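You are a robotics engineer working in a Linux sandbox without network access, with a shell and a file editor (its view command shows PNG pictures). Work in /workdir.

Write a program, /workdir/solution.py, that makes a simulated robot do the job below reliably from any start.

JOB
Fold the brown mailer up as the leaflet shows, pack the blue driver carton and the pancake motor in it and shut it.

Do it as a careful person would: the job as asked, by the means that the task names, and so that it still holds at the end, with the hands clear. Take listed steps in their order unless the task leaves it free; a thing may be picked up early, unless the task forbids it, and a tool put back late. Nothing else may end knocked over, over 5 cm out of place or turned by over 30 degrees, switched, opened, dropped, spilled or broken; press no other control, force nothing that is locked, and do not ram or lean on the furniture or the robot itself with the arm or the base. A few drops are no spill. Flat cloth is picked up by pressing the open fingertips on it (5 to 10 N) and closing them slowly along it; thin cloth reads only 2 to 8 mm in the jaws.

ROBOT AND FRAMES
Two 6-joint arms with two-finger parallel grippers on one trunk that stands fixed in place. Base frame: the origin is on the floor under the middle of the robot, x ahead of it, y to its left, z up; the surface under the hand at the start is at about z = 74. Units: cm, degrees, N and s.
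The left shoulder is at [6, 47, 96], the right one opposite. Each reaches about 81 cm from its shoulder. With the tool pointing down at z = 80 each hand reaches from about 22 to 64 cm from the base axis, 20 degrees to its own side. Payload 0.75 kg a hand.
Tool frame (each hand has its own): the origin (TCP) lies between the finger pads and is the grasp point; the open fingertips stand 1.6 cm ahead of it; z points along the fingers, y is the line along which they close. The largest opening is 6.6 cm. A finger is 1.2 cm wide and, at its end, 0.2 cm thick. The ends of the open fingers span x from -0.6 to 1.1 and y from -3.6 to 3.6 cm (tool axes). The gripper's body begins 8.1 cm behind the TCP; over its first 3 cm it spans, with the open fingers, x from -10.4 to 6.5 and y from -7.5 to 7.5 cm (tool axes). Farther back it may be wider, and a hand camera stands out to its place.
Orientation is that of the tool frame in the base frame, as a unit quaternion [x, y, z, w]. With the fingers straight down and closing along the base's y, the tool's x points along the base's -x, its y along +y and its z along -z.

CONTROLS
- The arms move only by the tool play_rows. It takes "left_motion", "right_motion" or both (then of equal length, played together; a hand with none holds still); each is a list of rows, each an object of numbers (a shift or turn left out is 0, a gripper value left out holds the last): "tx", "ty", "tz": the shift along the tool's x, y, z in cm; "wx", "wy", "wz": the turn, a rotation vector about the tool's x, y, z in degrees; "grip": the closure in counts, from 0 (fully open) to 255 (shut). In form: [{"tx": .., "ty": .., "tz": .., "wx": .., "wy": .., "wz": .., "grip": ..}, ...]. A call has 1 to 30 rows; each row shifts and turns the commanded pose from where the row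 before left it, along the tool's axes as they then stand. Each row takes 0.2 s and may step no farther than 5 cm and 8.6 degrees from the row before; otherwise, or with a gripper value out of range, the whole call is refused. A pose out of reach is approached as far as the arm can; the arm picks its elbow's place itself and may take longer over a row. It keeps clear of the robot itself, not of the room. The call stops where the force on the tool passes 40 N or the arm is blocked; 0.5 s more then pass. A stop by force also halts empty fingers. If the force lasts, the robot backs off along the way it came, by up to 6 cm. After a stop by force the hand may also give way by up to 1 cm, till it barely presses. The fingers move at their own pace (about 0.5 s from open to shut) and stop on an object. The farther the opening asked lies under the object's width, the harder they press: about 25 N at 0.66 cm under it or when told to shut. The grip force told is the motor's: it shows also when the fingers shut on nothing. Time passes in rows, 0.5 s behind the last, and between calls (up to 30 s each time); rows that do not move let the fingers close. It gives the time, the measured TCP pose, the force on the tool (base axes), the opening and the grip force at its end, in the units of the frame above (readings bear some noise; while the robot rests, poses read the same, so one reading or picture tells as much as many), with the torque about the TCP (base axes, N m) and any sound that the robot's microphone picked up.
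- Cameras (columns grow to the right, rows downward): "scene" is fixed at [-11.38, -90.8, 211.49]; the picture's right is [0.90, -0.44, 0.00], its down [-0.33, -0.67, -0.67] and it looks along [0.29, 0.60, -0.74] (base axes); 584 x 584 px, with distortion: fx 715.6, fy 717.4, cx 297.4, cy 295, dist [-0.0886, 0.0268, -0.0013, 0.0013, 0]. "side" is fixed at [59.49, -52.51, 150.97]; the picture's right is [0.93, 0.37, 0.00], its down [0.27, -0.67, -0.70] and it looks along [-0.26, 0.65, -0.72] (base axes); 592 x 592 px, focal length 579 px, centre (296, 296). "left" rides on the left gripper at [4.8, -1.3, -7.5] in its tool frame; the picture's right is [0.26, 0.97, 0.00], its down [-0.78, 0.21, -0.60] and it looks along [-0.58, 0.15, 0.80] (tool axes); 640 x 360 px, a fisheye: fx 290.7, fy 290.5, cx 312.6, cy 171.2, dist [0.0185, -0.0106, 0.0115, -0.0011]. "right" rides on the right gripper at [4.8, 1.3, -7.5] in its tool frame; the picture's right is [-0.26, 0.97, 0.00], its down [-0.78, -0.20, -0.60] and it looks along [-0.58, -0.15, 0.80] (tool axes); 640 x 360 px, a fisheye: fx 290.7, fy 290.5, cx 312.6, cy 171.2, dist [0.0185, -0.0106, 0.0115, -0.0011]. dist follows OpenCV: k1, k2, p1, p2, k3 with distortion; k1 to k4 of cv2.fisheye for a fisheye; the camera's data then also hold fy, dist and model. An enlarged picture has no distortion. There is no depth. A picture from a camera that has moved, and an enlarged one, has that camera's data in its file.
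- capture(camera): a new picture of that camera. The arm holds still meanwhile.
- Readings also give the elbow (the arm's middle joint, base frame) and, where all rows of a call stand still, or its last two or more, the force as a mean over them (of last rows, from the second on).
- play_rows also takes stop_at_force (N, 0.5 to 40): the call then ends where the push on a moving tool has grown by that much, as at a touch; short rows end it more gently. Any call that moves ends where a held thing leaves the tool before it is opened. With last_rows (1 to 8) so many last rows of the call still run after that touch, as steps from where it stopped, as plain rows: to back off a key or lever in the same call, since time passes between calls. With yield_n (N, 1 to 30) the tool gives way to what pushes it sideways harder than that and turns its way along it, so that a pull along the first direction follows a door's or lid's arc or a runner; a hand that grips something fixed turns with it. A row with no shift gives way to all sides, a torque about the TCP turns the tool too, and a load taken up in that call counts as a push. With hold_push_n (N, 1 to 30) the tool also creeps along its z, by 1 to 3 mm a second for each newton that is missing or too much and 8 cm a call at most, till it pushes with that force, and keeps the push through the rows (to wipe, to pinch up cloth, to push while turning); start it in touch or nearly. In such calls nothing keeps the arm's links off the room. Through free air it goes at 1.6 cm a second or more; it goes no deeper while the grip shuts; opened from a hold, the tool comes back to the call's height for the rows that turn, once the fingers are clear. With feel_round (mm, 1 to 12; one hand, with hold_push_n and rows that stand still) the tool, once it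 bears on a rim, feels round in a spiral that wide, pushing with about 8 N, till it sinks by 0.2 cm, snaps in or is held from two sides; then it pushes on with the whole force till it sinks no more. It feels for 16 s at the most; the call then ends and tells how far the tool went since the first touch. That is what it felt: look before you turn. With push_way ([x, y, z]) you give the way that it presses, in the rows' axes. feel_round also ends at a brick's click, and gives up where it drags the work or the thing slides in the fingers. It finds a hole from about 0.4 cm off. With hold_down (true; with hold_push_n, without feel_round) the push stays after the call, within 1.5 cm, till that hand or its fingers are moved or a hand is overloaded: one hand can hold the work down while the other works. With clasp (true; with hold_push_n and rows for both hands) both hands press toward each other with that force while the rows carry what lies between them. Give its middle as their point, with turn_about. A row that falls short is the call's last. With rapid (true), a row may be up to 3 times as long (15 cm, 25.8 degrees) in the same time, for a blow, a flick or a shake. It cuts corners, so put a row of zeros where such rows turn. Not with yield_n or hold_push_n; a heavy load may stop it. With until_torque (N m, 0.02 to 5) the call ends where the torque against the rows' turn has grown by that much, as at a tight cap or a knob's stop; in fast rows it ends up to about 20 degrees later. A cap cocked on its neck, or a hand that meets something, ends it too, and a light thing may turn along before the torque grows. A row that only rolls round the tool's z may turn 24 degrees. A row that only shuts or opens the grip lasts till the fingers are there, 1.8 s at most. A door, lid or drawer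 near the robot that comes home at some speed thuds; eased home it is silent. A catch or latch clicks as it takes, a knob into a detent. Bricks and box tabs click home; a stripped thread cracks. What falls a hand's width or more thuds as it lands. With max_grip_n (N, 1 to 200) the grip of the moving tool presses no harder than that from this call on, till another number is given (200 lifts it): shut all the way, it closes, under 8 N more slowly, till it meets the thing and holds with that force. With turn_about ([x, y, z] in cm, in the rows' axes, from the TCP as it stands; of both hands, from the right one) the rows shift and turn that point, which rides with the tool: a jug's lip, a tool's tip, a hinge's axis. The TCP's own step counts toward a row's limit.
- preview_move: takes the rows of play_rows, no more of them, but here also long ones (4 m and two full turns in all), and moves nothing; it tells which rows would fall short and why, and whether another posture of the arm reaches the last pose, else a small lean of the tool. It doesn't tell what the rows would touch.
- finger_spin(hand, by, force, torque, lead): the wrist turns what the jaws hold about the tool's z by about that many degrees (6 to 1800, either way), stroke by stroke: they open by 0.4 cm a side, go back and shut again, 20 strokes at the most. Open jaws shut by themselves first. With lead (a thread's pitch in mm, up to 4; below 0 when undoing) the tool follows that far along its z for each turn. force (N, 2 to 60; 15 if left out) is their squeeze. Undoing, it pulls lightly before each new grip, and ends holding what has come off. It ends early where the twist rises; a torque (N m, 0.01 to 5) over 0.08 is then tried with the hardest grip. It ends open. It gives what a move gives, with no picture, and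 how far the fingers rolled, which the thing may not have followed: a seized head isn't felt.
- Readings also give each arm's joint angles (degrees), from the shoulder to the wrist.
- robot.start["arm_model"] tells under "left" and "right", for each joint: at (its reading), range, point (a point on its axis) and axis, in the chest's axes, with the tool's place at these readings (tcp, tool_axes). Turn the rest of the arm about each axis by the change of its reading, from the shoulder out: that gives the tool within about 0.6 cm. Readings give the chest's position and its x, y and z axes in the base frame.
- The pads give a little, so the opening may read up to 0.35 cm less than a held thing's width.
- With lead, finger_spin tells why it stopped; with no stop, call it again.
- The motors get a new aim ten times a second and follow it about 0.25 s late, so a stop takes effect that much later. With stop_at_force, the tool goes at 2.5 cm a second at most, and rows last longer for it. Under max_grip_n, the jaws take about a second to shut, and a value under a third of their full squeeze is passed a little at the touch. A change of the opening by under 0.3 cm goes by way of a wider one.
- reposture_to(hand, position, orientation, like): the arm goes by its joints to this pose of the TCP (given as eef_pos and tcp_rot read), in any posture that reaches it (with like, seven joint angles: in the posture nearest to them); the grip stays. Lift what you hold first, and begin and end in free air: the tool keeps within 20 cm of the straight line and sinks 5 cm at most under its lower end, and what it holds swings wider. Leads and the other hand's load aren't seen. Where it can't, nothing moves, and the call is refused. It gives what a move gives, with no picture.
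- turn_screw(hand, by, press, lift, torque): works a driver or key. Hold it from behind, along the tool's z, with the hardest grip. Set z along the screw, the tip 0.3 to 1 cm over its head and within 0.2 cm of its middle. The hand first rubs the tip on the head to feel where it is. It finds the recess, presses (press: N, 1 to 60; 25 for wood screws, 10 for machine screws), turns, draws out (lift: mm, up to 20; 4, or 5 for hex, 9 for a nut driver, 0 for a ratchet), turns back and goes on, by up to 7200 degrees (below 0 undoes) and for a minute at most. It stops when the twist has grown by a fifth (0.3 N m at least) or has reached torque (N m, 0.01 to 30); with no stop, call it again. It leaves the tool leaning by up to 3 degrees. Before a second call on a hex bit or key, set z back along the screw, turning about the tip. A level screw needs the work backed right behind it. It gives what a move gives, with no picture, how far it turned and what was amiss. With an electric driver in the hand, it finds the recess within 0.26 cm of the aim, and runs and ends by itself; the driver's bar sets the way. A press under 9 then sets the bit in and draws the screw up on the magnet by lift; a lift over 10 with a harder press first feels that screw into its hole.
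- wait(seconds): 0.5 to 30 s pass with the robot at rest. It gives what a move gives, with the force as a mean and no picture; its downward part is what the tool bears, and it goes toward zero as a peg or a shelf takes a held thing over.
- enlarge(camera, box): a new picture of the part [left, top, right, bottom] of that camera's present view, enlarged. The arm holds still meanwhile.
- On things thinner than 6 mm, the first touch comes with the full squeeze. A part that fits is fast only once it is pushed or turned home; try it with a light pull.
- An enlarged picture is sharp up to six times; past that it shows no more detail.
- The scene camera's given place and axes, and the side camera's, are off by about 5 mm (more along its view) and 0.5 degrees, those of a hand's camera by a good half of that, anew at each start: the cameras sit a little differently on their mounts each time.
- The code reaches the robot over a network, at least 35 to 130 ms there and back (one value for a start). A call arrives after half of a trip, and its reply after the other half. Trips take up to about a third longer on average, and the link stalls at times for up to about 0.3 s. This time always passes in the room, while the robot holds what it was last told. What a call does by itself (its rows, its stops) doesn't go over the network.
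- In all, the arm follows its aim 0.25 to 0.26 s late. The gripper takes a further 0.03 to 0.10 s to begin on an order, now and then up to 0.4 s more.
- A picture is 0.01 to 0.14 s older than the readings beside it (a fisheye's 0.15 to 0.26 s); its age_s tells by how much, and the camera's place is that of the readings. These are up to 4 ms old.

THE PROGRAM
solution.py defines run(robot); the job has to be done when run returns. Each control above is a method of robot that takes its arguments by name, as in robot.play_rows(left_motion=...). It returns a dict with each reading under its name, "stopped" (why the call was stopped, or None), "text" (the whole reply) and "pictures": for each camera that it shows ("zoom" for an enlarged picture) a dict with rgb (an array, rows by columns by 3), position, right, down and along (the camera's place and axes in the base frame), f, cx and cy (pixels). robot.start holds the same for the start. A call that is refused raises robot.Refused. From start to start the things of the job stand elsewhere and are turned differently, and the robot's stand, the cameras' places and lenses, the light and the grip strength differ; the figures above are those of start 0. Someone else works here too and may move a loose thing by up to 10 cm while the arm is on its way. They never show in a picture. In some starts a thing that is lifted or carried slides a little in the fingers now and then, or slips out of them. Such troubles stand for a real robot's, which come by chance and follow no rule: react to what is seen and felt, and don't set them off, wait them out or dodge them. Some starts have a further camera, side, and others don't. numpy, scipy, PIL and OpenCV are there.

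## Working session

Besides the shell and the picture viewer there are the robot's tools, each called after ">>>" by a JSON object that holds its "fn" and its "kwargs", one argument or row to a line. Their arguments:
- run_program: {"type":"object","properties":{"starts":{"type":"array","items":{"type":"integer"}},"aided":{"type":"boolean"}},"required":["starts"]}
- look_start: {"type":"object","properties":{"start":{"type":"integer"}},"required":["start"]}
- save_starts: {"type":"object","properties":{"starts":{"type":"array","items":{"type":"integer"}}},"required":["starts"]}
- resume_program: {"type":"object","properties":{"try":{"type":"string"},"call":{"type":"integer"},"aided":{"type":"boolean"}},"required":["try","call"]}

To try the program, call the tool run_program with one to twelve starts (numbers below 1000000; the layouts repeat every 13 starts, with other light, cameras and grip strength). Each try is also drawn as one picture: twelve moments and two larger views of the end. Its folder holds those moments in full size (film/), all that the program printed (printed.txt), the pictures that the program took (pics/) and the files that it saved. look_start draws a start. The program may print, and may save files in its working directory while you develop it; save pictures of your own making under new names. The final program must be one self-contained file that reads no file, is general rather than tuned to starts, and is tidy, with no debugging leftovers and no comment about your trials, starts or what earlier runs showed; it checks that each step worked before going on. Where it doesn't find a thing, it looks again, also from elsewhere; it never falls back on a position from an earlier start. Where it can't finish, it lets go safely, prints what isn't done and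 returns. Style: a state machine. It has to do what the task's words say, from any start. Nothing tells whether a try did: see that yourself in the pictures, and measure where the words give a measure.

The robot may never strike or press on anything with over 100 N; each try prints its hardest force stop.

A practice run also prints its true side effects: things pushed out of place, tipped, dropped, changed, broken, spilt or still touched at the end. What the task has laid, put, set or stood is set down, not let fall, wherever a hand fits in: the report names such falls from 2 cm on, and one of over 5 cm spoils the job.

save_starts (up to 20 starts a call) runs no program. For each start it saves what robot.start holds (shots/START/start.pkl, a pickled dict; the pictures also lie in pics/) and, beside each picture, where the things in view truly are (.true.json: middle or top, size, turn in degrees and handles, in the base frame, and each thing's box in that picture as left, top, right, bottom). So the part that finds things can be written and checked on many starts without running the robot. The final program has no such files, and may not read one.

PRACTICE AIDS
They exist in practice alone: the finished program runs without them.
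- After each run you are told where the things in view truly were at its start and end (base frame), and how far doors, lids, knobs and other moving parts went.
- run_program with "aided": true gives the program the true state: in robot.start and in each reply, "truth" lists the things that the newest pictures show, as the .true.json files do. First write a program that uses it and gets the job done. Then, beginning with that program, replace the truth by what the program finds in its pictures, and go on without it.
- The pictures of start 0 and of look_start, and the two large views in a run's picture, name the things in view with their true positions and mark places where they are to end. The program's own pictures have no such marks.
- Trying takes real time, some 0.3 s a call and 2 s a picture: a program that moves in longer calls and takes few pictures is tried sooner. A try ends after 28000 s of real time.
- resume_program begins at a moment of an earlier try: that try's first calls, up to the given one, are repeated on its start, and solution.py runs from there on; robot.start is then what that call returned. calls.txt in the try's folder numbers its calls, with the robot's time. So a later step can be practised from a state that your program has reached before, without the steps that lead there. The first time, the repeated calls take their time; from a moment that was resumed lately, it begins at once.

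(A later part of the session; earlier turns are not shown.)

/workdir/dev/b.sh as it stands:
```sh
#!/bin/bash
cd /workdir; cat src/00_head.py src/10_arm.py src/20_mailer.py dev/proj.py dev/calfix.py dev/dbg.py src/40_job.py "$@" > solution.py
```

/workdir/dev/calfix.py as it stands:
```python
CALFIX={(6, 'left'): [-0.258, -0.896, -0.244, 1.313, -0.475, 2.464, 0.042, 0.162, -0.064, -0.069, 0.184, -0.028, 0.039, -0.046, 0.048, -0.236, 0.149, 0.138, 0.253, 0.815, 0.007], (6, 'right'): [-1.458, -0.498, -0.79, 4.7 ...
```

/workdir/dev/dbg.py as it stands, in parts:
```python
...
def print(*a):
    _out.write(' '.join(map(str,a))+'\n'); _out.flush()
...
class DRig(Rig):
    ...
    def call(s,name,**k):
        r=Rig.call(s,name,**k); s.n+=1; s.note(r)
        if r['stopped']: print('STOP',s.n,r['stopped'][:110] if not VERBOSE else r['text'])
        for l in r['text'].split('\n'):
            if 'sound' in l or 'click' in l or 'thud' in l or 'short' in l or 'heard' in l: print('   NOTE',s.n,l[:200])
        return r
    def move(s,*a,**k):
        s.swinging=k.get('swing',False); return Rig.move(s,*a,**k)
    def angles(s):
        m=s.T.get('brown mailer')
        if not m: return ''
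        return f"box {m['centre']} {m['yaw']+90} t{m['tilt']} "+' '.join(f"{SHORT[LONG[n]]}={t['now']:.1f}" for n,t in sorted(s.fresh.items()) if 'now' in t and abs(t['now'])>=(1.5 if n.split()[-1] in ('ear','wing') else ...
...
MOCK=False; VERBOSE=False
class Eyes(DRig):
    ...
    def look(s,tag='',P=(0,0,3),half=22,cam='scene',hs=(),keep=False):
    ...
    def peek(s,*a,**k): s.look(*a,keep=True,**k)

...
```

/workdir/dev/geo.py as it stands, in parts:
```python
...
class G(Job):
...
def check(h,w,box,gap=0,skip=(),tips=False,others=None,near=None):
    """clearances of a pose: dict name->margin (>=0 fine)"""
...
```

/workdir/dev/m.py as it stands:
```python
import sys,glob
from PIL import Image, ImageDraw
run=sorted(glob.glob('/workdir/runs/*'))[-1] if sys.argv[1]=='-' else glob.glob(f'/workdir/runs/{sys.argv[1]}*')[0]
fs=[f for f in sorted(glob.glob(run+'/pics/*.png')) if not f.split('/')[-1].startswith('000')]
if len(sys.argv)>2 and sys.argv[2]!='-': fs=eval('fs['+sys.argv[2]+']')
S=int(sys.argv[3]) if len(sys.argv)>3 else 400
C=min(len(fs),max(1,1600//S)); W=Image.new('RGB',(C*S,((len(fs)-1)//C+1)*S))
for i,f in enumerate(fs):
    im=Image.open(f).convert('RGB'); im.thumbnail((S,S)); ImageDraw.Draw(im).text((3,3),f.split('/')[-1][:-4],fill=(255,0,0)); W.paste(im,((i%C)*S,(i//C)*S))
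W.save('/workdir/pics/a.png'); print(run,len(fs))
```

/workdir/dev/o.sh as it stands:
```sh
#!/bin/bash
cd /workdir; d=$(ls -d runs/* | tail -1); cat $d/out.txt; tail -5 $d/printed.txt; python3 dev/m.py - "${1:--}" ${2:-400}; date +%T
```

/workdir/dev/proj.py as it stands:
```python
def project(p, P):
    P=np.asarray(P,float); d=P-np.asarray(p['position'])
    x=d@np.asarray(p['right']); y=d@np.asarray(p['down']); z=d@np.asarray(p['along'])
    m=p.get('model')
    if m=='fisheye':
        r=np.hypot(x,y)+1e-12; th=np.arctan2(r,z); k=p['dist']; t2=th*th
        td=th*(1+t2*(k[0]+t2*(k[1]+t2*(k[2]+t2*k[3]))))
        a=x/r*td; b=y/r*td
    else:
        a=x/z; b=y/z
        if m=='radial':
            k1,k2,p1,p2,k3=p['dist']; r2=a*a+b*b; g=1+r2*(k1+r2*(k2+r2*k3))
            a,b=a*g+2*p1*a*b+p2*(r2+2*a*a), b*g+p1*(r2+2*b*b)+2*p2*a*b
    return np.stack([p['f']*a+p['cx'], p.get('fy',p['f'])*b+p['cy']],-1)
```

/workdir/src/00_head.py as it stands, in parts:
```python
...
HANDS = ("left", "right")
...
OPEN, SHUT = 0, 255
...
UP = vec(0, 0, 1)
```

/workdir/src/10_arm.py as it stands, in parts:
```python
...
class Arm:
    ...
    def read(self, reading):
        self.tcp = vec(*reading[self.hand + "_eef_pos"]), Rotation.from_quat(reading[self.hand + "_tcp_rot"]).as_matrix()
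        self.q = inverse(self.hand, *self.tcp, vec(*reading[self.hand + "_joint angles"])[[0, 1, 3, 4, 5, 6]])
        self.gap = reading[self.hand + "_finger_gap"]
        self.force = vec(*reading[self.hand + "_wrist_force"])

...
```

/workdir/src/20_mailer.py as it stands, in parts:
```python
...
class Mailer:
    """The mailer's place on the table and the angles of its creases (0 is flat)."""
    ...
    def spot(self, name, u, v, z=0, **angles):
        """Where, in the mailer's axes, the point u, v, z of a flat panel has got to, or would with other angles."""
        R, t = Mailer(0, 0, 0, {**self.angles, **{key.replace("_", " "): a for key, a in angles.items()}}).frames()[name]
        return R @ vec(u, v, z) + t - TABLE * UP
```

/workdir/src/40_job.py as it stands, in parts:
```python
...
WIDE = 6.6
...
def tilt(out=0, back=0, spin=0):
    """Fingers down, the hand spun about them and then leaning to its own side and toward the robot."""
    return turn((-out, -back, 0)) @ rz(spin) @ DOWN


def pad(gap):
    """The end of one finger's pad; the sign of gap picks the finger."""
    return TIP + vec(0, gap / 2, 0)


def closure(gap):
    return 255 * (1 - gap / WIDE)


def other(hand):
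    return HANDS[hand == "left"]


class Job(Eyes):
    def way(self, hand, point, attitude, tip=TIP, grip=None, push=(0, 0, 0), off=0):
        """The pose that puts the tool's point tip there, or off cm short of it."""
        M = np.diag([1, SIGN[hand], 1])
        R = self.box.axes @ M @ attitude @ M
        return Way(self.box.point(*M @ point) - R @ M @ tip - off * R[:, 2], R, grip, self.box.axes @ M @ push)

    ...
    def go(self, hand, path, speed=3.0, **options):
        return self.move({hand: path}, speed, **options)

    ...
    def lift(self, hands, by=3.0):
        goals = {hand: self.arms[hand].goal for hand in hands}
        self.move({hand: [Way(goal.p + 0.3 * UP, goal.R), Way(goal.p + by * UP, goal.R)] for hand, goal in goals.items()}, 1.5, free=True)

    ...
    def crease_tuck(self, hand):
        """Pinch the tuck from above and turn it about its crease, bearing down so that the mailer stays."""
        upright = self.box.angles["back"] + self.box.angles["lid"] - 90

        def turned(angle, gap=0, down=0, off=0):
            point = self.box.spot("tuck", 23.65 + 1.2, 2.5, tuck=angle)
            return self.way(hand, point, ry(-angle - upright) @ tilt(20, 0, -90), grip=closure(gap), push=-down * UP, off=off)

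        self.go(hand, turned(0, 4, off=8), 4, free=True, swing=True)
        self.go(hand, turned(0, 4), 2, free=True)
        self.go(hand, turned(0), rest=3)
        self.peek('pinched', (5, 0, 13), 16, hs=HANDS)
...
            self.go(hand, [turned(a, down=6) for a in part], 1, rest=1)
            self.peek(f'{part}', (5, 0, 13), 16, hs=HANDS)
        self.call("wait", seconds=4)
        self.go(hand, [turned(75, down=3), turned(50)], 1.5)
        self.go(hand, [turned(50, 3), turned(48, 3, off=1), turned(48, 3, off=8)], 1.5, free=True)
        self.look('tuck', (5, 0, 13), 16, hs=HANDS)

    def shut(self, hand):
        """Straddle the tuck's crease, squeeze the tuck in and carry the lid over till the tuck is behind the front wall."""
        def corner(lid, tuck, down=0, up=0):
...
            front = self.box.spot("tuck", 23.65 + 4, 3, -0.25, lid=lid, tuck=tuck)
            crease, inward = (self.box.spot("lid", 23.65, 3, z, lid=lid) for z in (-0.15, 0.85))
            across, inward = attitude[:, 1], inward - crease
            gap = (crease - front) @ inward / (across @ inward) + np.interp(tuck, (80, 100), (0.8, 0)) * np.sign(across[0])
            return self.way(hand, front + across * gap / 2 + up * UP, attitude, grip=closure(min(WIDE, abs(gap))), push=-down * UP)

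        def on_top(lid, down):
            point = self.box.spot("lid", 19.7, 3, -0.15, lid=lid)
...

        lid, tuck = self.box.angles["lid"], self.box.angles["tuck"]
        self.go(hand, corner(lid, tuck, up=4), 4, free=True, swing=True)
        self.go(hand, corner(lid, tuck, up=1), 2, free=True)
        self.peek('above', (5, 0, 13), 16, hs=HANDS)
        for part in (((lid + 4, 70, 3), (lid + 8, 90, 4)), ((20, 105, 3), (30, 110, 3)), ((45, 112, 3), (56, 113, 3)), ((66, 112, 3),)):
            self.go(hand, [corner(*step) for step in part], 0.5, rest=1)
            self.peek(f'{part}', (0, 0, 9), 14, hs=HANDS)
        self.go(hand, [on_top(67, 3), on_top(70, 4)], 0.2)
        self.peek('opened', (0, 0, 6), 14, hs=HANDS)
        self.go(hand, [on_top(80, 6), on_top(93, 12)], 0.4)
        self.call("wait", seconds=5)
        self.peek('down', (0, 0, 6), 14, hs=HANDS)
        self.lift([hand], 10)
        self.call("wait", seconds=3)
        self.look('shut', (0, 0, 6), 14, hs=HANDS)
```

>>> {"fn": "resume_program", "kwargs": {
  "try": "080_start7",
  "call": 272,
  "aided": true
}}

```text
start 7: the program ran to its end; ended at 652 s after 48 calls; force stops 0; side effects: none; picture: runs/082_start7/film.png
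truly, at the start (base frame, cm): brown mailer middle [30.1, 9.2, 74.1], turned -80.0 degrees; blue driver carton middle [46.9, 43.0, 74.9], turned -20.0 degrees; brown mailer inside top [30.5, 9.3, 74.3], turned -80.0 degrees; pancake motor middle [35.3, -25.2, 74.9], turned -84.0 degrees; brown mailer left lid wing middle [45.8, 23.3, 74.1], turned to 0.0 degrees (shut 90.0, open 0.0); brown mailer right outer wall middle [32.4, -3.6, 74.1], turned to -0.0 degrees (shut 90.0, open 0.0); brown mailer right front ear middle [23.5, -4.3, 74.1], turned to -0.0 degrees (shut 90.0, open 0.0); brown mailer right wall top middle [33.0, -7.0, 74.1], turned to 0.0 degrees (shut 90.0, open 0.0); brown mailer left back ear middle [36.7, 22.7, 74.1], turned to 0.0 degrees (shut 90.0, open 0.0); brown mailer right inner wall middle [33.7, -10.4, 74.1], turned to 0.0 degrees (shut 90.0, open 0.0); brown mailer front wall middle [21.2, 7.6, 74.1], turned to 0.0 degrees (shut 90.0, open 0.0); brown mailer right back ear middle [41.0, -1.1, 74.1], turned to 0.0 degrees (shut 90.0, open 0.0); brown mailer left inner wall middle [26.5, 28.8, 74.1], turned to 0.0 degrees (shut 90.0, open 0.0); brown mailer left wall top middle [27.2, 25.4, 74.1], turned to 0.0 degrees (shut 90.0, open 0.0); brown mailer back wall middle [39.0, 10.8, 74.1], turned to -0.0 degrees (shut 90.0, open 0.0); brown mailer left outer wall middle [27.8, 22.0, 74.1], turned to -0.0 degrees (shut 90.0, open 0.0)
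truly, at the end (base frame, cm): brown mailer middle [38.0, 2.8, 74.1], turned -91.0 degrees; blue driver carton middle [37.3, 6.2, 75.2], turned 180.0 degrees; brown mailer inside top [38.4, 2.8, 74.3], turned -91.0 degrees; pancake motor middle [37.4, -0.8, 75.2], turned 95.0 degrees; brown mailer tuck flap middle [31.7, 2.9, 86.3], turned to 50.8 degrees (shut 90.0, open 0.0); brown mailer lid middle [39.1, 2.8, 83.8], turned to 53.5 degrees (shut 90.0, open 0.0); brown mailer right lid wing middle [37.6, -5.7, 81.9], turned to 93.0 degrees (shut 90.0, open 0.0); brown mailer right wall top middle [37.9, -6.7, 80.4], turned to 92.9 degrees (shut 90.0, open 0.0); brown mailer front wall middle [32.2, 2.9, 77.3], turned to 91.2 degrees (shut 90.0, open 0.0); brown mailer right front ear middle [34.7, -6.6, 77.1], turned to 89.7 degrees (shut 90.0, open 0.0); brown mailer left lid wing middle [37.7, 11.4, 81.9], turned to 92.6 degrees (shut 90.0, open 0.0); brown mailer right inner wall middle [37.9, -6.3, 77.3], turned to 86.4 degrees (shut 90.0, open 0.0); brown mailer right outer wall middle [37.9, -7.0, 77.3], turned to 89.6 degrees (shut 90.0, open 0.0); brown mailer left wall top middle [38.1, 12.4, 80.4], turned to 93.0 degrees (shut 90.0, open 0.0); brown mailer right back ear middle [41.1, -6.7, 77.1], turned to 89.5 degrees (shut 90.0, open 0.0); brown mailer back wall middle [43.8, 2.8, 77.3], turned to 91.2 degrees (shut 90.0, open 0.0)
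truly, parts that move: brown mailer left lid wing turns from 90 (shut) to 0 (open) degrees: 0 at the start, 0 to 158.8 on the way, 92.6 at the end; brown mailer right outer wall turns from 90 (shut) to 0 (open) degrees: -0 at the start, -0 to 89.6 on the way, 89.6 at the end; brown mailer right front ear turns from 90 (shut) to 0 (open) degrees: -0 at the start, -0 to 89.8 on the way, 89.7 at the end; brown mailer right wall top turns from 90 (shut) to 0 (open) degrees: 0 at the start, 0 to 93.1 on the way, 92.9 at the end; brown mailer left back ear turns from 90 (shut) to 0 (open) degrees: 0 at the start, 0 to 89.5 on the way, 89.5 at the end; brown mailer right inner wall turns from 90 (shut) to 0 (open) degrees: 0 at the start, 0 to 86.4 on the way, 86.4 at the end; brown mailer front wall turns from 90 (shut) to 0 (open) degrees: 0 at the start, 0 to 91.2 on the way, 91.2 at the end; brown mailer right back ear turns from 90 (shut) to 0 (open) degrees: 0 at the start, 0 to 89.5 on the way, 89.5 at the end
```

```bash
cd /workdir && dev/o.sh 2: 320 | sed -E 's/ [LR](be|fe|i|o|t)=[-0-9.]*//g'
```

```text
[1 569s] start | box [34.8, 2.8, 74.1] -2.0 t0 Lw=58.2 lid=6.2 Rw=54.6 tuck=-1.4
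[4 576s] astride | l e=[0.31 0.07 0.16] F=[-5  4  3] | r e=[ 0.25 -0.08  0.39] F=[-6 -5  2] | box [34.8, 2.8, 74.1] -2.0 t0 Lw=58.2 lid=6.2 Rw=54.6 tuck=-1.4
[6 578s] (70, 90) | l e=[0.3  0.21 0.07] F=[-6  6  2] | r e=[ 0.3  -0.29  0.04] F=[-7 -7  2] | box [34.8, 2.8, 74.1] -2.0 t0 Lw=83.0 lid=9.6 Rw=83.8 tuck=-1.4
[8 581s] (110, 130) | l e=[ 0.38  0.53 -0.04] F=[-7  6  2] | r e=[ 0.38 -0.41 -0.  ] F=[-6 -7  1] | box [35.0, 2.8, 74.1] -2.0 t0 Lw=124.5 lid=5.0 Rw=126.9 tuck=-1.3
[10 583s] (145, 160) | l e=[ 0.39  0.48 -0.06] F=[-8  7  1] | r e=[ 0.33 -0.41 -0.  ] F=[-8 -7  1] | box [34.9, 2.8, 74.1] -2.0 t0 Lw=158.5 lid=4.9 Rw=159.3 tuck=-1.2
[12 587s] dwelt | l e=[ 0.38  0.41 -0.07] F=[-5  5  1] | r e=[ 0.33 -0.35  0.  ] F=[-5 -5  0] | box [34.9, 2.8, 74.1] -2.0 t0 Lw=158.8 lid=4.9 Rw=159.5 tuck=-1.2
[14 591s] wings | l e=[-0.16 -0.03  0.05] F=[ 6 -2 -4] | r e=[-0.16  0.04  0.07] F=[ 8  4 -4] | box [35.1, 2.9, 74.1] -2.0 t0 Lw=92.8 Rw=93.2 tuck=-1.2
[19 603s] pinched | l e=[-0.1   0.08  0.03] F=[ 2 -1 -2] | r e=[-0.06 -0.03 -0.2 ] F=[-10 -10   0] | box [35.1, 2.9, 74.1] -2.0 t0 B=85.1 F=90.4 Lw=92.7 lid=5.9 Rw=93.1 tuck=-1.0
[21 606s] (15, 30) | l e=[-0.11  0.08  0.04] F=[ 4 -1 -1] | r e=[-0.57  0.16 -0.3 ] F=[ 4 10  3] | box [36.2, 3.0, 74.1] -1.0 t0 B=85.1 F=90.4 Lw=92.7 lid=15.0 Rw=93.1 tuck=16.4
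[23 608s] (50, 70) | l e=[-0.13  0.06  0.07] F=[ 3 -1 -2] | r e=[-0.55  0.25 -0.23] F=[-1  2  8] | box [36.6, 3.1, 74.2] -1.0 t0 B=85.1 F=90.4 Lw=92.6 lid=16.8 Rw=93.1 tuck=56.3
[25 611s] (80, 94) | l e=[-0.14  0.06  0.08] F=[ 2  0 -2] | r e=[-0.59  0.31 -0.23] F=[-4 -7  9] | box [36.7, 3.1, 74.1] -1.0 t0 B=85.1 F=90.4 Lw=92.6 lid=17.6 Rw=93.1 tuck=80.4
[29 620s] tuck | l e=[-0.16  0.06  0.11] F=[ 2  0 -2] | r e=[-0.   -0.08 -0.06] F=[ 4  9 -2] | box [36.6, 2.7, 74.1] -2.0 t0 B=85.1 F=90.4 Lw=92.6 lid=9.0 Rw=93.0 tuck=43.1
[32 625s] above | l e=[-0.17  0.06  0.12] F=[ 1  0 -2] | r e=[0.17 0.   0.26] F=[12 13  4] | box [36.6, 2.7, 74.1] -2.0 t0 B=85.1 F=90.4 Lw=92.6 lid=9.0 Rw=93.0 tuck=43.1
[34 628s] ((13.0, 70, 3), (17.0, 90, 4)) | l e=[-0.18  0.06  0.12] F=[ 1 -1 -1] | r e=[-0.25 -0.05  0.02] F=[8 9 4] | box [36.6, 2.7, 74.1] -2.0 t0 B=85.1 F=90.4 Lw=92.6 lid=17.9 Rw=93.0 tuck=87.6
[36 630s] ((20, 105, 3), (30, 110, 3)) | l e=[-0.18  0.05  0.12] F=[ 1 -1 -1] | r e=[-0.04 -0.07  0.38] F=[5 8 3] | box [36.6, 2.7, 74.1] -2.0 t0 B=85.2 F=90.4 Lw=92.6 lid=29.6 Rw=93.0 tuck=104.5
[38 634s] ((45, 112, 3), (56, 113, 3)) | l e=[-0.18  0.05  0.13] F=[2 0 0] | r e=[-0.39  0.03 -0.26] F=[-1  1  5] | box [37.4, 2.7, 74.1] -1.0 t0 B=87.9 F=90.4 Lw=92.6 lid=59.4 Rw=93.0 tuck=98.0
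[40 636s] ((66, 112, 3),) | l e=[-0.18  0.05  0.13] F=[ 0 -1  0] | r e=[-0.43  0.1  -0.24] F=[-1  2  4] | box [37.9, 2.8, 74.1] 0.0 t0 B=88.0 F=90.4 Lw=92.6 lid=69.7 Rw=93.0 tuck=87.7
[42 638s] opened | l e=[-0.18  0.05  0.14] F=[1 0 0] | r e=[ 0.03 -0.38 -0.38] F=[-4 -8  4] | box [37.9, 2.8, 74.1] 0.0 t0 B=88.9 F=90.4 Lw=92.6 lid=72.2 Rw=93.0 tuck=70.9
[45 646s] down | l e=[-0.19  0.05  0.15] F=[ 1  0 -1] | r e=[ 0.08 -0.33  0.03] F=[-6 -9 17] | box [38.0, 2.8, 74.1] -1.0 t0 B=91.2 F=91.2 Lw=92.6 lid=87.1 Rw=93.0 tuck=37.3
[48 652s] shut | l e=[-0.19  0.05  0.16] F=[ 0  1 -1] | r e=[ 0.16 -0.13  0.19] F=[ 0  2 -5] | box [38.0, 2.8, 74.1] -1.0 t0 B=91.2 F=91.2 Lw=92.6 lid=53.5 Rw=93.0 tuck=50.8
/workdir/runs/082_start7 19
01:30:12
```

View /workdir/pics/a.png

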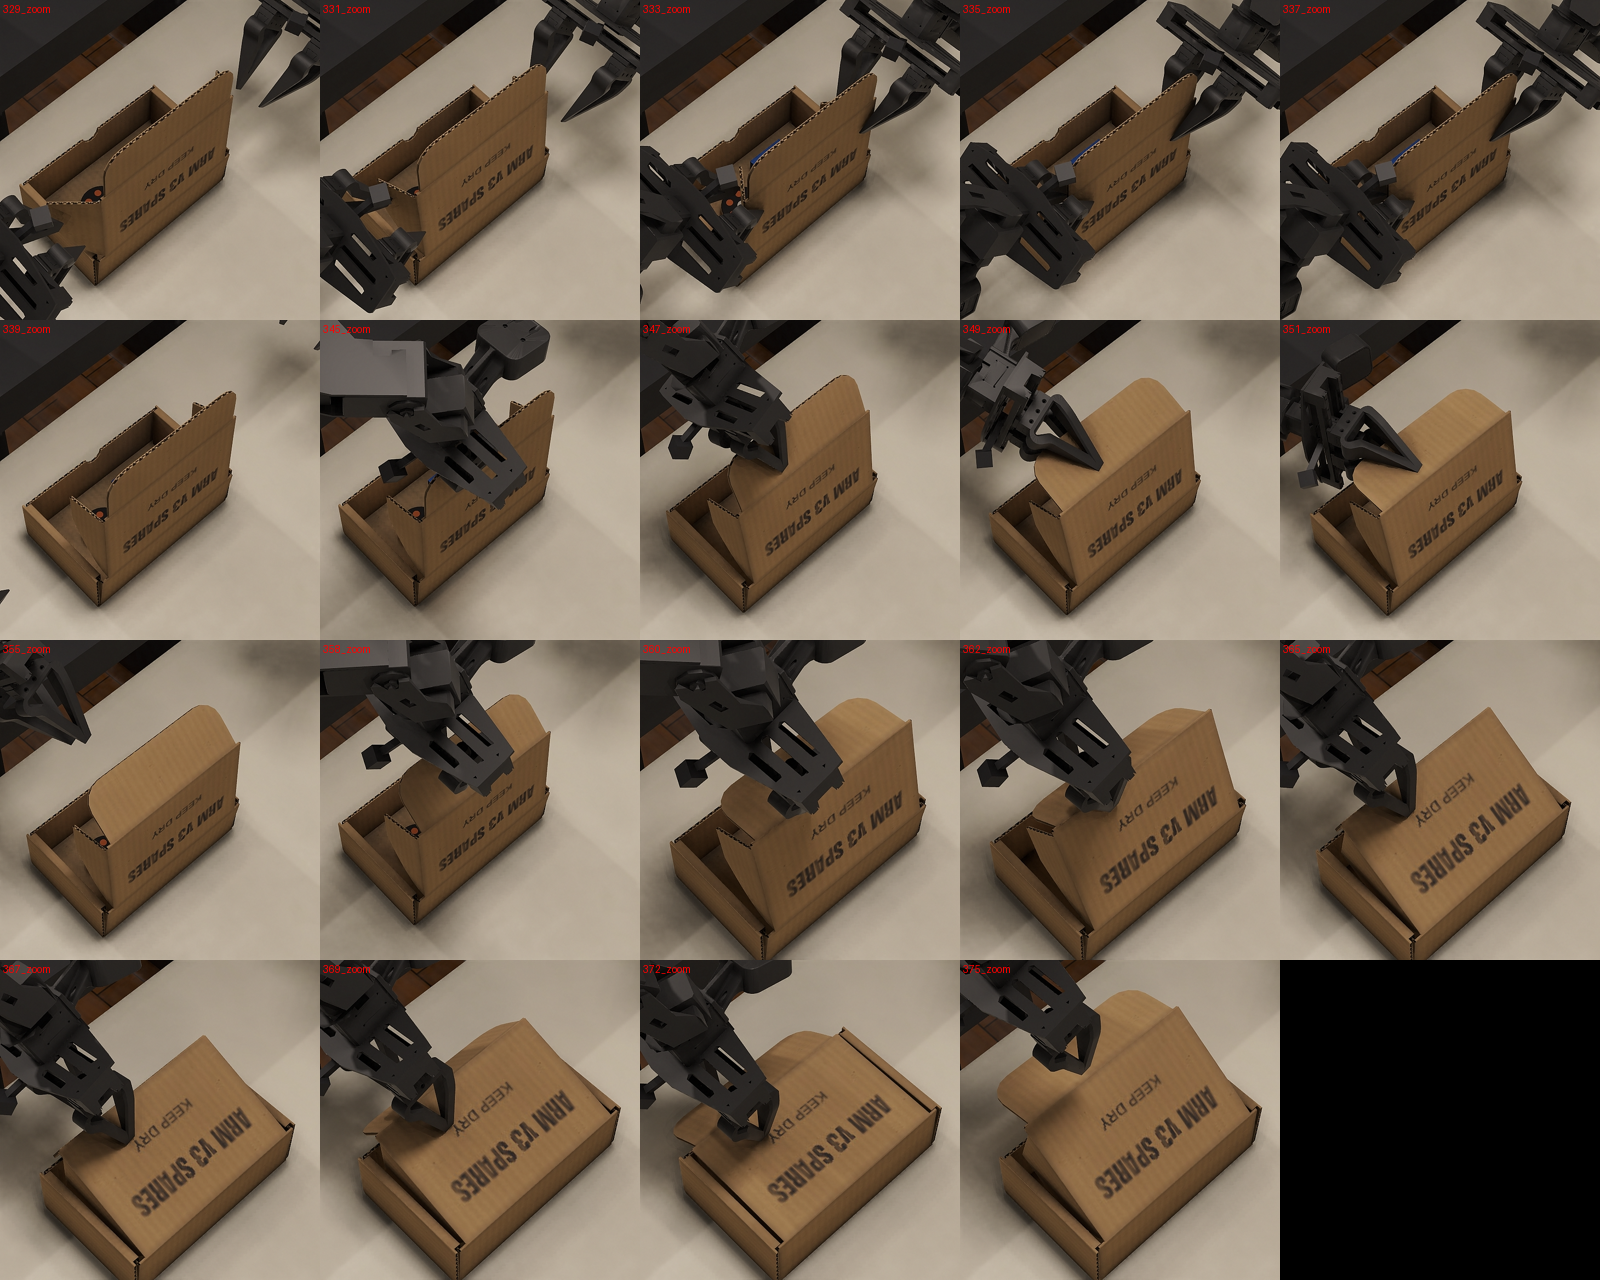

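```bash
cd /workdir && python3 - <<'E'
s=open('src/40_job.py').read()
a=s.index("    def shut(self")
s=s[:a]+'''    def shut(self, hand):
        """Straddle the tuck's crease, squeeze the tuck in and carry the lid over till the tuck is behind the front wall.

        The other hand stands behind the mailer, so that it can't slide away.
        """
        def corner(lid, tuck, down=0, inward=0, up=0):
            attitude = tilt(18, np.interp(lid, (5, 60), (0, 25)), -90)
            front = self.box.spot("tuck", 23.65 + 4.3, 0.5, -0.25, lid=lid, tuck=tuck)
            crease, below = (self.box.spot("lid", 23.65, 0.5, z, lid=lid) for z in (-0.15, 0.85))
            across, below = attitude[:, 1], below - crease
            gap = (crease - front) @ below / (across @ below) + np.interp(tuck, (80, 100), (0.8, 0))
            return self.way(hand, front + across * gap / 2 + up * UP, attitude, grip=closure(min(WIDE, gap)), push=(inward, 0, -down))

        def on_top(lid, down):
            point = self.box.spot("lid", 19.7, 0.5, -0.15, lid=lid)
            return self.way(hand, point, tilt(18, np.interp(lid, (66, 90), (25, 12)), -90), pad(WIDE), OPEN, -down * UP)

        def behind(u, v=0, z=3.2, force=0):
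            return self.way(other(hand), (u, v, z), tilt(45, -36, -30), grip=SHUT, push=(-force, 0, 0))

        lid, tuck, wall = self.box.angles["lid"], self.box.angles["tuck"], self.box.spot("back", 9, 0, -0.5)[0]
        self.move({hand: corner(lid, tuck, up=4), other(hand): behind(10, 18, 10)}, 4, free=True, swing=True)
        self.move({hand: corner(lid, tuck, up=1), other(hand): [behind(8.5, 8, 5), behind(7.8), behind(wall)]}, 2, free=True)
        self.peek('above', (5, 0, 10), 16, hs=HANDS)
        for part in (((lid + 4, 70, 3), (lid + 8, 88, 4)), ((25, 98, 3), (35, 104, 3, 1)), ((45, 110, 3, 2), (54, 113, 2, 3)), ((60, 113, 2, 3),), ((67, 109, 2, 3),)):
            self.move({hand: [corner(*step) for step in part], other(hand): behind(wall, force=(part[-1] + (0,))[3])}, 0.5, rest=1)
            self.peek(f'{part}', (0, 0, 9), 14, hs=HANDS)
        self.go(hand, [on_top(68, 3), on_top(71, 4)], 0.2)
        self.peek('opened', (0, 0, 6), 14, hs=HANDS)
        self.go(hand, [on_top(80, 6), on_top(93, 12)], 0.4)
        self.go(other(hand), [behind(8.5), behind(10, 18, 10)], free=True)
        self.call("wait", seconds=4)
        self.peek('down', (0, 0, 6), 14, hs=HANDS)
        self.lift([hand], 10)
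        self.look('shut', (0, 0, 6), 14, hs=HANDS)
        self.call("wait", seconds=20)
        self.look('shut', (0, 0, 6), 14, hs=HANDS)
'''
open('src/40_job.py','w').write(s)
E
cat > dev/r.py <<'E'

def run(robot):
    j=Job(robot); j.look('start',(0,0,3),14)
    if MOCK:
        j.box=Mailer(36.6,2.7,-2,{'lid':9,'left wing':92,'right wing':92,'tuck':43})
        j.move({'left':j.way('left',(-1.2,28,18),tilt(15,0,-60)),'right':j.way('right',(-3,5,26),tilt(20,48,-90))},swing=True)
    j.box.angles.update({'front':90,'back':85.5,**{f'{a} {b}':90 for a in HANDS for b in ('front ear','back ear','outer','top','inner')}})
    j.moving={'tuck','lid','left wing','right wing'}
    j.shut('right')
E
dev/b.sh dev/r.py; python3 dev/mock.py -v | grep -v '^\[' | tail -n +2
```

```text
2 shut:873 [ 14  55  61  49  97 -27] [ 51  45  33   9  87 -36] r reach 1.0
3 shut:874 [ 32  72  39  57  86 -14] [ 51  43  42   9  80 -37] r reach 1.2; l limit2 -6.3; l reach 0.8
4 shut:877 [ 32  72  39  57  86 -14] [ 55  37  61   6  64 -35] l reach 1.8; l limit2 -1.9; r reach 2.5
5 shut:877 [ 32  72  39  57  86 -14] [ 60  33  76  -5  49 -26] l reach 1.8; l limit2 -1.9
6 shut:877 [ 32  72  39  57  86 -14] [ 64  33  85 -21  38 -10] l reach 1.8; l limit2 -1.9
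7 shut:877 [ 32  72  39  57  86 -14] [ 66  34  87 -28  36  -3] l reach 1.8; l limit2 -1.9
8 shut:877 [ 32  72  39  57  86 -14] [ 66  35  87 -29  35  -1] l reach 1.8; l limit2 -1.9
9 shut:879 [ 67  35  87 -24  35  -4] 
10 shut:881 [ 63  37  84  -6  37 -21] 
11 shut:882 [ 14  55  61  49  97 -27] l -jointstep -18.5; l reach 0.2; l limit2 -10.8
13 shut:885/lift:511 [ 63  29  78  -4  51 -22] 
time 56 calls 14
```

```bash
cd /workdir && cat > dev/s4.py <<'E'
exec(open('/workdir/dev/geo.py').read())
base={'front':90,'back':86,**{f'{a} {b}':90 for a in HANDS for b in ('front ear','back ear','outer','top','inner','wing')}}
res=[]
for out in (10,20,30,40,50):
  for back in (-30,-22,-15,-8,0):
    for spin in (-90,-70,-50,-30,0,30,60,90):
      m=9;why=''
      for x in (33,37):
        for L,t in ((45,108),(62,112),(90,90)):
          g=G((x,0,0)); g.box.angles.update(base,lid=L,tuck=t)
          c=g.box.spot('lid',20,0.5,-.2)
          wb=g.way('right',c,tilt(18,np.interp(L,(5,60,90),(0,25,12)),-90),pad(5))
          o,q,X=check('right',wb,g.box,5)
          w=g.way('left',(6.5,0,4.5),tilt(out,back,spin))
          o,q,_=check('left',w,g.box,0,others=X)
          k=min(o,key=o.get)
          if o[k]<m: m,why=o[k],f'{k} x{x} L{L}'
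          if m<-.3: break
        if m<-.3: break
      res.append((round(m,2),out,back,spin,why))
for r in sorted(res)[::-1][:14]: print(r)
E
python3 dev/s4.py
```

```text
(np.float64(0.14), 30, -15, -30, 'lid x33 L45')
(np.float64(0.1), 40, -22, -30, 'lid x33 L45')
(np.float64(0.05), 40, -22, -50, 'lid x37 L45')
(np.float64(-0.04), 50, -30, -50, 'lim x37 L45')
(np.float64(-0.06), 50, -30, -30, 'lim x37 L45')
(np.float64(-0.13), 30, -15, -50, 'lid x33 L45')
(np.float64(-0.15), 50, -30, 60, 'lid x33 L45')
(np.float64(-0.19), 40, -22, 60, 'lid x37 L45')
(np.float64(-0.27), 40, -22, 30, 'lid x33 L45')
(np.float64(-0.3), 50, -30, 30, 'lid x33 L45')
(np.float64(-0.3), 40, -30, 90, 'lid x33 L45')
(np.float64(-0.32), 20, -22, -70, 'reach x33 L45')
(np.float64(-0.34), 40, -22, -70, 'lid x33 L45')
(np.float64(-0.34), 30, -15, 30, 'lid x33 L45')
```

```bash
cd /workdir && python3 - <<'E'
s=open('src/40_job.py').read()
s=s.replace("def behind(u, v=0, z=3.2, force=0):","def behind(u, v=0, z=4.3, force=0):").replace("tilt(45, -36, -30), grip=SHUT","tilt(38, -20, -35), grip=SHUT")
s=s.replace('''other(hand): behind(10, 18, 10)}, 4, free=True, swing=True)
        self.move({hand: corner(lid, tuck, up=1), other(hand): [behind(8.5, 8, 5), behind(7.8), behind(wall)]}, 2, free=True)
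        self.peek('above', (5, 0, 10), 16, hs=HANDS)
        for part in (((lid + 4, 70, 3), (lid + 8, 88, 4)), ((25, 98, 3), (35, 104, 3, 1)), ((45, 110, 3, 2), (54, 113, 2, 3)), ((60, 113, 2, 3),), ((67, 109, 2, 3),)):
''','''other(hand): behind(9, 18, 10)}, 4, free=True, swing=True)
        self.go(hand, corner(lid, tuck, up=1), 2, free=True)
        self.go(hand, [corner(*step) for step in ((lid + 4, 70, 3), (lid + 8, 85, 4), (28, 92, 3), (42, 95, 3))], 0.5)
        self.peek('leaning', (5, 0, 10), 16, hs=HANDS)
        self.go(other(hand), [behind(9, 8, 6), behind(8.5), behind(wall)], 2)
        self.peek('behind', (5, 0, 10), 16, hs=HANDS)
        for part in (((48, 106, 3, 2), (54, 113, 2, 3)), ((60, 113, 2, 3),), ((67, 109, 2, 3),)):
''').replace("[behind(8.5), behind(10, 18, 10)]","[behind(8.5), behind(9, 18, 10)]")
open('src/40_job.py','w').write(s)
E
dev/b.sh dev/r.py; python3 dev/mock.py -v | grep -v '^\[' | tail -n +2
```

```text
2 shut:873 [ 16  40  80  43  76 -38] [ 51  45  33   9  87 -36] r reach 1.0
3 shut:874 [ 51  43  42   9  80 -37] r reach 1.6
4 shut:875 [ 62  32  80 -10  45 -20] r reach 2.5
5 shut:877 [ 35  56  60  47  67 -22] l fingers-back 0.6
6 shut:880 [ 35  56  60  47  67 -22] [ 64  33  85 -21  38 -10] l fingers-back 0.6
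7 shut:880 [ 35  56  60  47  67 -22] [ 66  34  87 -28  36  -3] l fingers-back 0.6
8 shut:880 [ 35  56  60  47  67 -22] [ 66  35  87 -29  35  -1] l fingers-back 0.6
9 shut:882 [ 67  35  87 -24  35  -4] 
10 shut:884 [ 63  37  84  -6  37 -21] 
11 shut:885 [ 16  40  80  43  76 -38] 
13 shut:888/lift:511 [ 63  29  78  -4  51 -22] 
time 56 calls 14
```

>>> {"fn": "resume_program", "kwargs": {
  "try": "082_start7",
  "call": 301,
  "aided": true
}}

```text
start 7: the program ran to its end; ended at 674 s after 23 calls; force stops 0; side effects: none; picture: runs/083_start7/film.png
truly, at the start (base frame, cm): brown mailer middle [30.1, 9.2, 74.1], turned -80.0 degrees; blue driver carton middle [46.9, 43.0, 74.9], turned -20.0 degrees; brown mailer inside top [30.5, 9.3, 74.3], turned -80.0 degrees; pancake motor middle [35.3, -25.2, 74.9], turned -84.0 degrees; brown mailer left lid wing middle [45.8, 23.3, 74.1], turned to 0.0 degrees (shut 90.0, open 0.0); brown mailer right outer wall middle [32.4, -3.6, 74.1], turned to -0.0 degrees (shut 90.0, open 0.0); brown mailer right front ear middle [23.5, -4.3, 74.1], turned to -0.0 degrees (shut 90.0, open 0.0); brown mailer right wall top middle [33.0, -7.0, 74.1], turned to 0.0 degrees (shut 90.0, open 0.0); brown mailer left back ear middle [36.7, 22.7, 74.1], turned to 0.0 degrees (shut 90.0, open 0.0); brown mailer right inner wall middle [33.7, -10.4, 74.1], turned to 0.0 degrees (shut 90.0, open 0.0); brown mailer front wall middle [21.2, 7.6, 74.1], turned to 0.0 degrees (shut 90.0, open 0.0); brown mailer right back ear middle [41.0, -1.1, 74.1], turned to 0.0 degrees (shut 90.0, open 0.0); brown mailer left inner wall middle [26.5, 28.8, 74.1], turned to 0.0 degrees (shut 90.0, open 0.0); brown mailer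 left wall top middle [27.2, 25.4, 74.1], turned to 0.0 degrees (shut 90.0, open 0.0); brown mailer back wall middle [39.0, 10.8, 74.1], turned to -0.0 degrees (shut 90.0, open 0.0); brown mailer left outer wall middle [27.8, 22.0, 74.1], turned to -0.0 degrees (shut 90.0, open 0.0)
truly, at the end (base frame, cm): brown mailer middle [37.4, 2.9, 74.1], turned -91.0 degrees; blue driver carton middle [36.6, 6.4, 75.2], turned 179.0 degrees; brown mailer inside top [37.8, 2.9, 74.3], turned -91.0 degrees; pancake motor middle [36.5, -0.9, 75.2], turned 95.0 degrees; brown mailer tuck flap middle [33.4, 3.0, 89.0], turned to 63.7 degrees (shut 90.0, open 0.0); brown mailer lid middle [39.7, 2.9, 85.0], turned to 36.1 degrees (shut 90.0, open 0.0); brown mailer right lid wing middle [37.6, -5.6, 83.7], turned to 93.0 degrees (shut 90.0, open 0.0); brown mailer left lid wing middle [37.9, 11.5, 83.7], turned to 92.5 degrees (shut 90.0, open 0.0); brown mailer left wall top middle [37.5, 12.5, 80.4], turned to 93.0 degrees (shut 90.0, open 0.0); brown mailer right wall top middle [37.2, -6.6, 80.4], turned to 92.6 degrees (shut 90.0, open 0.0); brown mailer front wall middle [31.3, 3.0, 77.3], turned to 86.2 degrees (shut 90.0, open 0.0); brown mailer left outer wall middle [37.5, 12.8, 77.3], turned to 89.6 degrees (shut 90.0, open 0.0); brown mailer left inner wall middle [37.5, 12.1, 77.3], turned to 86.3 degrees (shut 90.0, open 0.0); brown mailer right front ear middle [33.7, -6.5, 77.3], turned to 89.6 degrees (shut 90.0, open 0.0); brown mailer right inner wall middle [37.2, -6.2, 77.3], turned to 86.8 degrees (shut 90.0, open 0.0); brown mailer back wall middle [43.2, 2.8, 77.3], turned to 91.2 degrees (shut 90.0, open 0.0)
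truly, parts that move: brown mailer left lid wing turns from 90 (shut) to 0 (open) degrees: 0 at the start, 0 to 158.8 on the way, 92.5 at the end; brown mailer right outer wall turns from 90 (shut) to 0 (open) degrees: -0 at the start, -0 to 89.6 on the way, 89.6 at the end; brown mailer right front ear turns from 90 (shut) to 0 (open) degrees: -0 at the start, -0 to 89.8 on the way, 89.6 at the end; brown mailer right wall top turns from 90 (shut) to 0 (open) degrees: 0 at the start, 0 to 93.1 on the way, 92.6 at the end; brown mailer left back ear turns from 90 (shut) to 0 (open) degrees: 0 at the start, 0 to 89.5 on the way, 89.5 at the end; brown mailer right inner wall turns from 90 (shut) to 0 (open) degrees: 0 at the start, 0 to 86.8 on the way, 86.8 at the end; brown mailer front wall turns from 90 (shut) to 0 (open) degrees: 0 at the start, 0 to 90.4 on the way, 86.2 at the end; brown mailer right back ear turns from 90 (shut) to 0 (open) degrees: 0 at the start, 0 to 89.5 on the way, 89.5 at the end
```

```bash
cd /workdir && dev/o.sh 2: 320 | sed -E 's/ [LR](be|fe|i|o|t)=[-0-9.]*//g'
```

```text
[1 620s] start | box [38.2, 2.6, 74.1] -2.0 t0 B=86.3 F=90.4 Lw=92.6 lid=12.3 Rw=93.1 tuck=37.0
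[5 630s] leaning | l e=[-0.08 -0.25  0.37] F=[-6  2  2] | r e=[-0.4   0.24  0.09] F=[ 4 10  1] | box [38.9, 2.8, 74.1] -3.0 t0 B=86.4 F=90.4 Lw=92.6 lid=49.0 Rw=93.0 tuck=75.1
[7 633s] behind | l e=[0.86 0.52 0.05] F=[16 -9 -8] | r e=[-0.65  0.37  0.12] F=[2 9 2] | box [38.9, 3.0, 74.1] -2.0 t0 B=88.1 F=90.4 Lw=92.6 lid=47.5 Rw=93.0 tuck=74.4
[9 636s] ((48, 106, 3, 2), (54, 113, 2, 3)) | l e=[0.65 0.5  0.18] F=[11 -4 -6] | r e=[-0.12  0.14  0.08] F=[-2  1  6] | box [38.9, 2.8, 74.2] -1.0 t0 B=89.1 F=90.4 Lw=92.6 lid=55.0 Rw=93.0 tuck=105.8
[11 638s] ((60, 113, 2, 3),) | l e=[0.39 0.25 0.27] F=[10 -4 -4] | r e=[ 0.39 -0.21  0.03] F=[-5 -6  4] | box [38.8, 2.8, 74.1] -1.0 t0 B=91.1 F=90.4 Lw=92.6 lid=51.7 Rw=93.0 tuck=117.3
[13 639s] ((67, 109, 2, 3),) | l e=[0.38 0.23 0.3 ] F=[10 -4 -5] | r e=[ 0.49 -0.14  0.34] F=[-2  1  8] | box [38.8, 2.7, 74.1] -1.0 t0 B=91.1 F=90.4 Lw=92.6 lid=56.3 Rw=93.0 tuck=114.6
[15 642s] opened | l e=[-0.15 -0.24  0.38] F=[ 9 -6 -5] | r e=[ 0.66 -0.37  0.08] F=[-4 -9  9] | box [38.2, 2.8, 74.1] -1.0 t0 B=91.2 F=90.4 Lw=92.6 lid=60.1 Rw=93.0 tuck=103.2
[19 651s] down | l e=[0.01 0.16 0.19] F=[10 -2 -5] | r e=[1.59 0.11 2.51] F=[ -7 -15  31] | box [38.3, 3.1, 74.1] -1.0 t0 B=91.1 F=86.3 Lw=92.5 lid=61.0 Rw=93.0 tuck=98.7
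[21 654s] shut | l e=[0.   0.17 0.23] F=[ 7 -2 -3] | r e=[0.15 0.06 0.15] F=[ 3  8 -3] | box [37.4, 2.9, 74.1] -1.0 t0 F=86.2 Lw=92.5 lid=36.1 Rw=93.0 tuck=63.7
[23 674s] shut | l e=[-0.02  0.29  0.45] F=[ 4 -1 -3] | r e=[0.21 0.14 0.79] F=[ 1  0 -2] | box [37.4, 2.9, 74.1] -1.0 t0 F=86.2 Lw=92.5 lid=36.1 Rw=93.0 tuck=63.7
/workdir/runs/083_start7 9
01:37:26
```

View /workdir/pics/a.png

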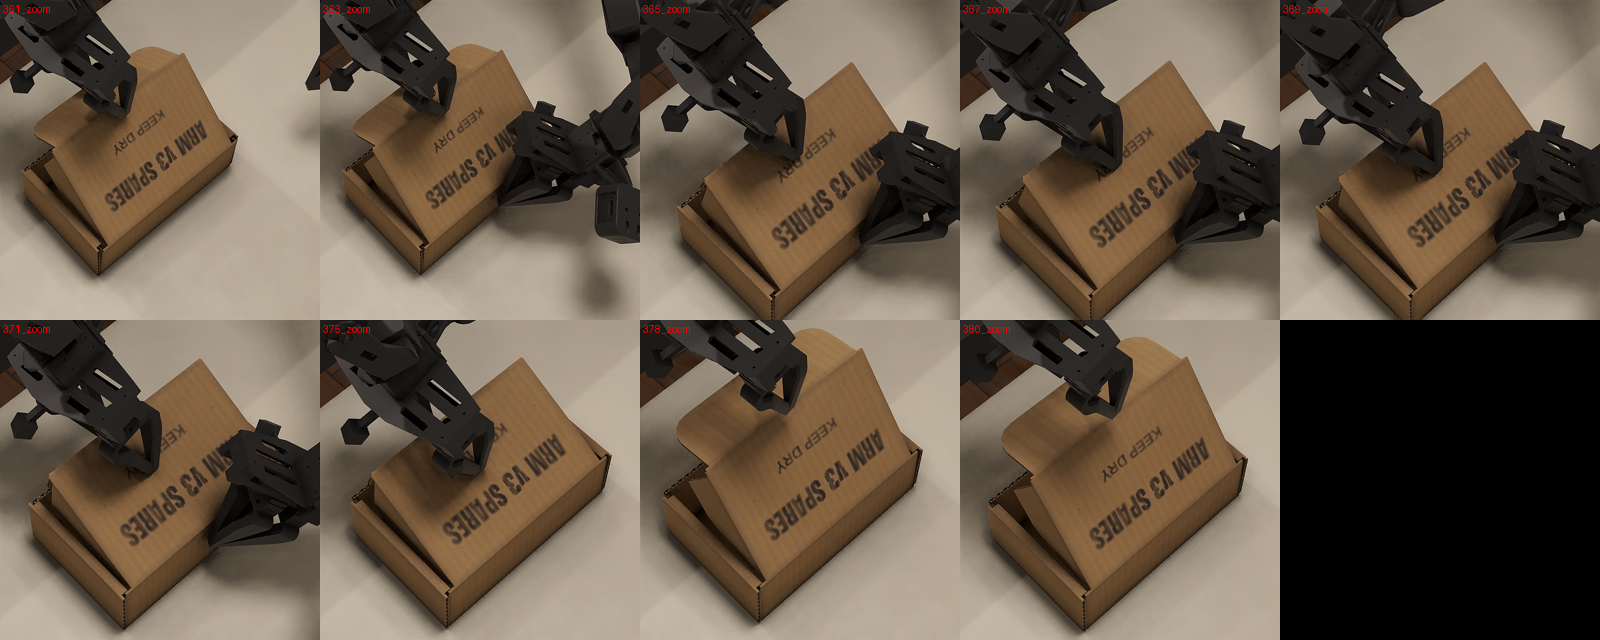

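```bash
cd /workdir && python3 - <<'E'
s=open('src/40_job.py').read()
s=s.replace('''        for part in ((15, 30), (50, 70), (80, 94)):
            self.go(hand, [turned(a, down=6) for a in part], 1, rest=1)''','''        for part in ((0, 15, 30), (50, 70), (80, 96)):
            self.go(hand, [turned(a, down=13) for a in part], 1, rest=1)''')
s=s.replace("23.65 + 4.3, 0.5, -0.25","23.65 + np.interp(tuck, (70, 105), (4.3, 3.6)), 0.5, -0.25")
s=s.replace("np.interp(tuck, (80, 100), (0.8, 0))","np.interp(tuck, (80, 100, 113), (0.8, 0, -0.4))")
s=s.replace('''        for part in (((48, 106, 3, 2), (54, 113, 2, 3)), ((60, 113, 2, 3),), ((67, 109, 2, 3),)):
''','''        self.box.angles["back"] = 90
        for part in (((48, 106, 3, 2), (54, 113, 2, 3)), ((62, 113, 3, 2),), ((70, 113, 4, 2),)):
''').replace("[on_top(68, 3), on_top(71, 4)]","[on_top(71, 4), on_top(74, 4)]").replace('''"back", 9, 0, -0.5)[0]''','''"back", 9, 0, -0.6)[0]''')
open('src/40_job.py','w').write(s)
E
cat > dev/r.py <<'E'

def run(robot):
    j=Job(robot); j.look('start',(0,0,3),14)
    j.box.angles.update({'front':90,'back':85.5,**{f'{a} {b}':90 for a in HANDS for b in ('front ear','back ear','outer','top','inner')}})
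    if j.box.angles['lid']<1: j.box.angles['lid']=5
    j.move({h:j.way(h,(-1.2,28,18),tilt(15,0,-60)) for h in HANDS},4,free=True,swing=True)
    j.crease_tuck('right')
    j.shut('right')
E
dev/b.sh dev/r.py
```

```text
(no output)
```

>>> {"fn": "resume_program", "kwargs": {
  "try": "082_start7",
  "call": 286,
  "aided": true
}}

```text
start 7: the program ran to its end; ended at 674 s after 38 calls; force stops 0; side effects: none; picture: runs/084_start7/film.png
truly, at the start (base frame, cm): brown mailer middle [30.1, 9.2, 74.1], turned -80.0 degrees; blue driver carton middle [46.9, 43.0, 74.9], turned -20.0 degrees; brown mailer inside top [30.5, 9.3, 74.3], turned -80.0 degrees; pancake motor middle [35.3, -25.2, 74.9], turned -84.0 degrees; brown mailer left lid wing middle [45.8, 23.3, 74.1], turned to 0.0 degrees (shut 90.0, open 0.0); brown mailer right outer wall middle [32.4, -3.6, 74.1], turned to -0.0 degrees (shut 90.0, open 0.0); brown mailer right front ear middle [23.5, -4.3, 74.1], turned to -0.0 degrees (shut 90.0, open 0.0); brown mailer right wall top middle [33.0, -7.0, 74.1], turned to 0.0 degrees (shut 90.0, open 0.0); brown mailer left back ear middle [36.7, 22.7, 74.1], turned to 0.0 degrees (shut 90.0, open 0.0); brown mailer right inner wall middle [33.7, -10.4, 74.1], turned to 0.0 degrees (shut 90.0, open 0.0); brown mailer front wall middle [21.2, 7.6, 74.1], turned to 0.0 degrees (shut 90.0, open 0.0); brown mailer right back ear middle [41.0, -1.1, 74.1], turned to 0.0 degrees (shut 90.0, open 0.0); brown mailer left inner wall middle [26.5, 28.8, 74.1], turned to 0.0 degrees (shut 90.0, open 0.0); brown mailer left wall top middle [27.2, 25.4, 74.1], turned to 0.0 degrees (shut 90.0, open 0.0); brown mailer back wall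 middle [39.0, 10.8, 74.1], turned to -0.0 degrees (shut 90.0, open 0.0); brown mailer left outer wall middle [27.8, 22.0, 74.1], turned to -0.0 degrees (shut 90.0, open 0.0)
truly, at the end (base frame, cm): brown mailer middle [41.4, 3.5, 74.1], turned -89.0 degrees; blue driver carton middle [41.1, 7.1, 75.2], turned -179.0 degrees; brown mailer inside top [41.8, 3.6, 74.3], turned -89.0 degrees; pancake motor middle [44.8, -0.2, 75.2], turned 97.0 degrees; brown mailer tuck flap middle [35.7, 3.4, 88.8], turned to -11.6 degrees (shut 90.0, open 0.0); brown mailer lid middle [42.4, 3.6, 83.7], turned to 55.0 degrees (shut 90.0, open 0.0); brown mailer left wall top middle [41.2, 13.1, 80.4], turned to 92.8 degrees (shut 90.0, open 0.0); brown mailer right lid wing middle [41.2, -5.0, 81.8], turned to 92.9 degrees (shut 90.0, open 0.0); brown mailer left lid wing middle [40.8, 12.1, 81.8], turned to 92.5 degrees (shut 90.0, open 0.0); brown mailer front wall middle [35.5, 3.4, 77.3], turned to 90.4 degrees (shut 90.0, open 0.0); brown mailer left outer wall middle [41.1, 13.4, 77.3], turned to 89.6 degrees (shut 90.0, open 0.0); brown mailer left inner wall middle [41.2, 12.7, 77.3], turned to 86.5 degrees (shut 90.0, open 0.0); brown mailer right wall top middle [41.6, -6.0, 80.4], turned to 92.4 degrees (shut 90.0, open 0.0); brown mailer right front ear middle [38.4, -6.0, 77.2], turned to 89.7 degrees (shut 90.0, open 0.0); brown mailer left front ear middle [37.9, 13.0, 77.2], turned to 89.5 degrees (shut 90.0, open 0.0); brown mailer right inner wall middle [41.6, -5.6, 77.3], turned to 87.0 degrees (shut 90.0, open 0.0)
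truly, parts that move: brown mailer left lid wing turns from 90 (shut) to 0 (open) degrees: 0 at the start, 0 to 158.8 on the way, 92.5 at the end; brown mailer right outer wall turns from 90 (shut) to 0 (open) degrees: -0 at the start, -0 to 89.6 on the way, 89.6 at the end; brown mailer right front ear turns from 90 (shut) to 0 (open) degrees: -0 at the start, -0 to 89.8 on the way, 89.7 at the end; brown mailer right wall top turns from 90 (shut) to 0 (open) degrees: 0 at the start, 0 to 93.1 on the way, 92.4 at the end; brown mailer left back ear turns from 90 (shut) to 0 (open) degrees: 0 at the start, 0 to 89.5 on the way, 89.5 at the end; brown mailer right inner wall turns from 90 (shut) to 0 (open) degrees: 0 at the start, 0 to 87 on the way, 87 at the end; brown mailer front wall turns from 90 (shut) to 0 (open) degrees: 0 at the start, 0 to 90.4 on the way, 90.4 at the end; brown mailer right back ear turns from 90 (shut) to 0 (open) degrees: 0 at the start, 0 to 89.5 on the way, 89.5 at the end
```

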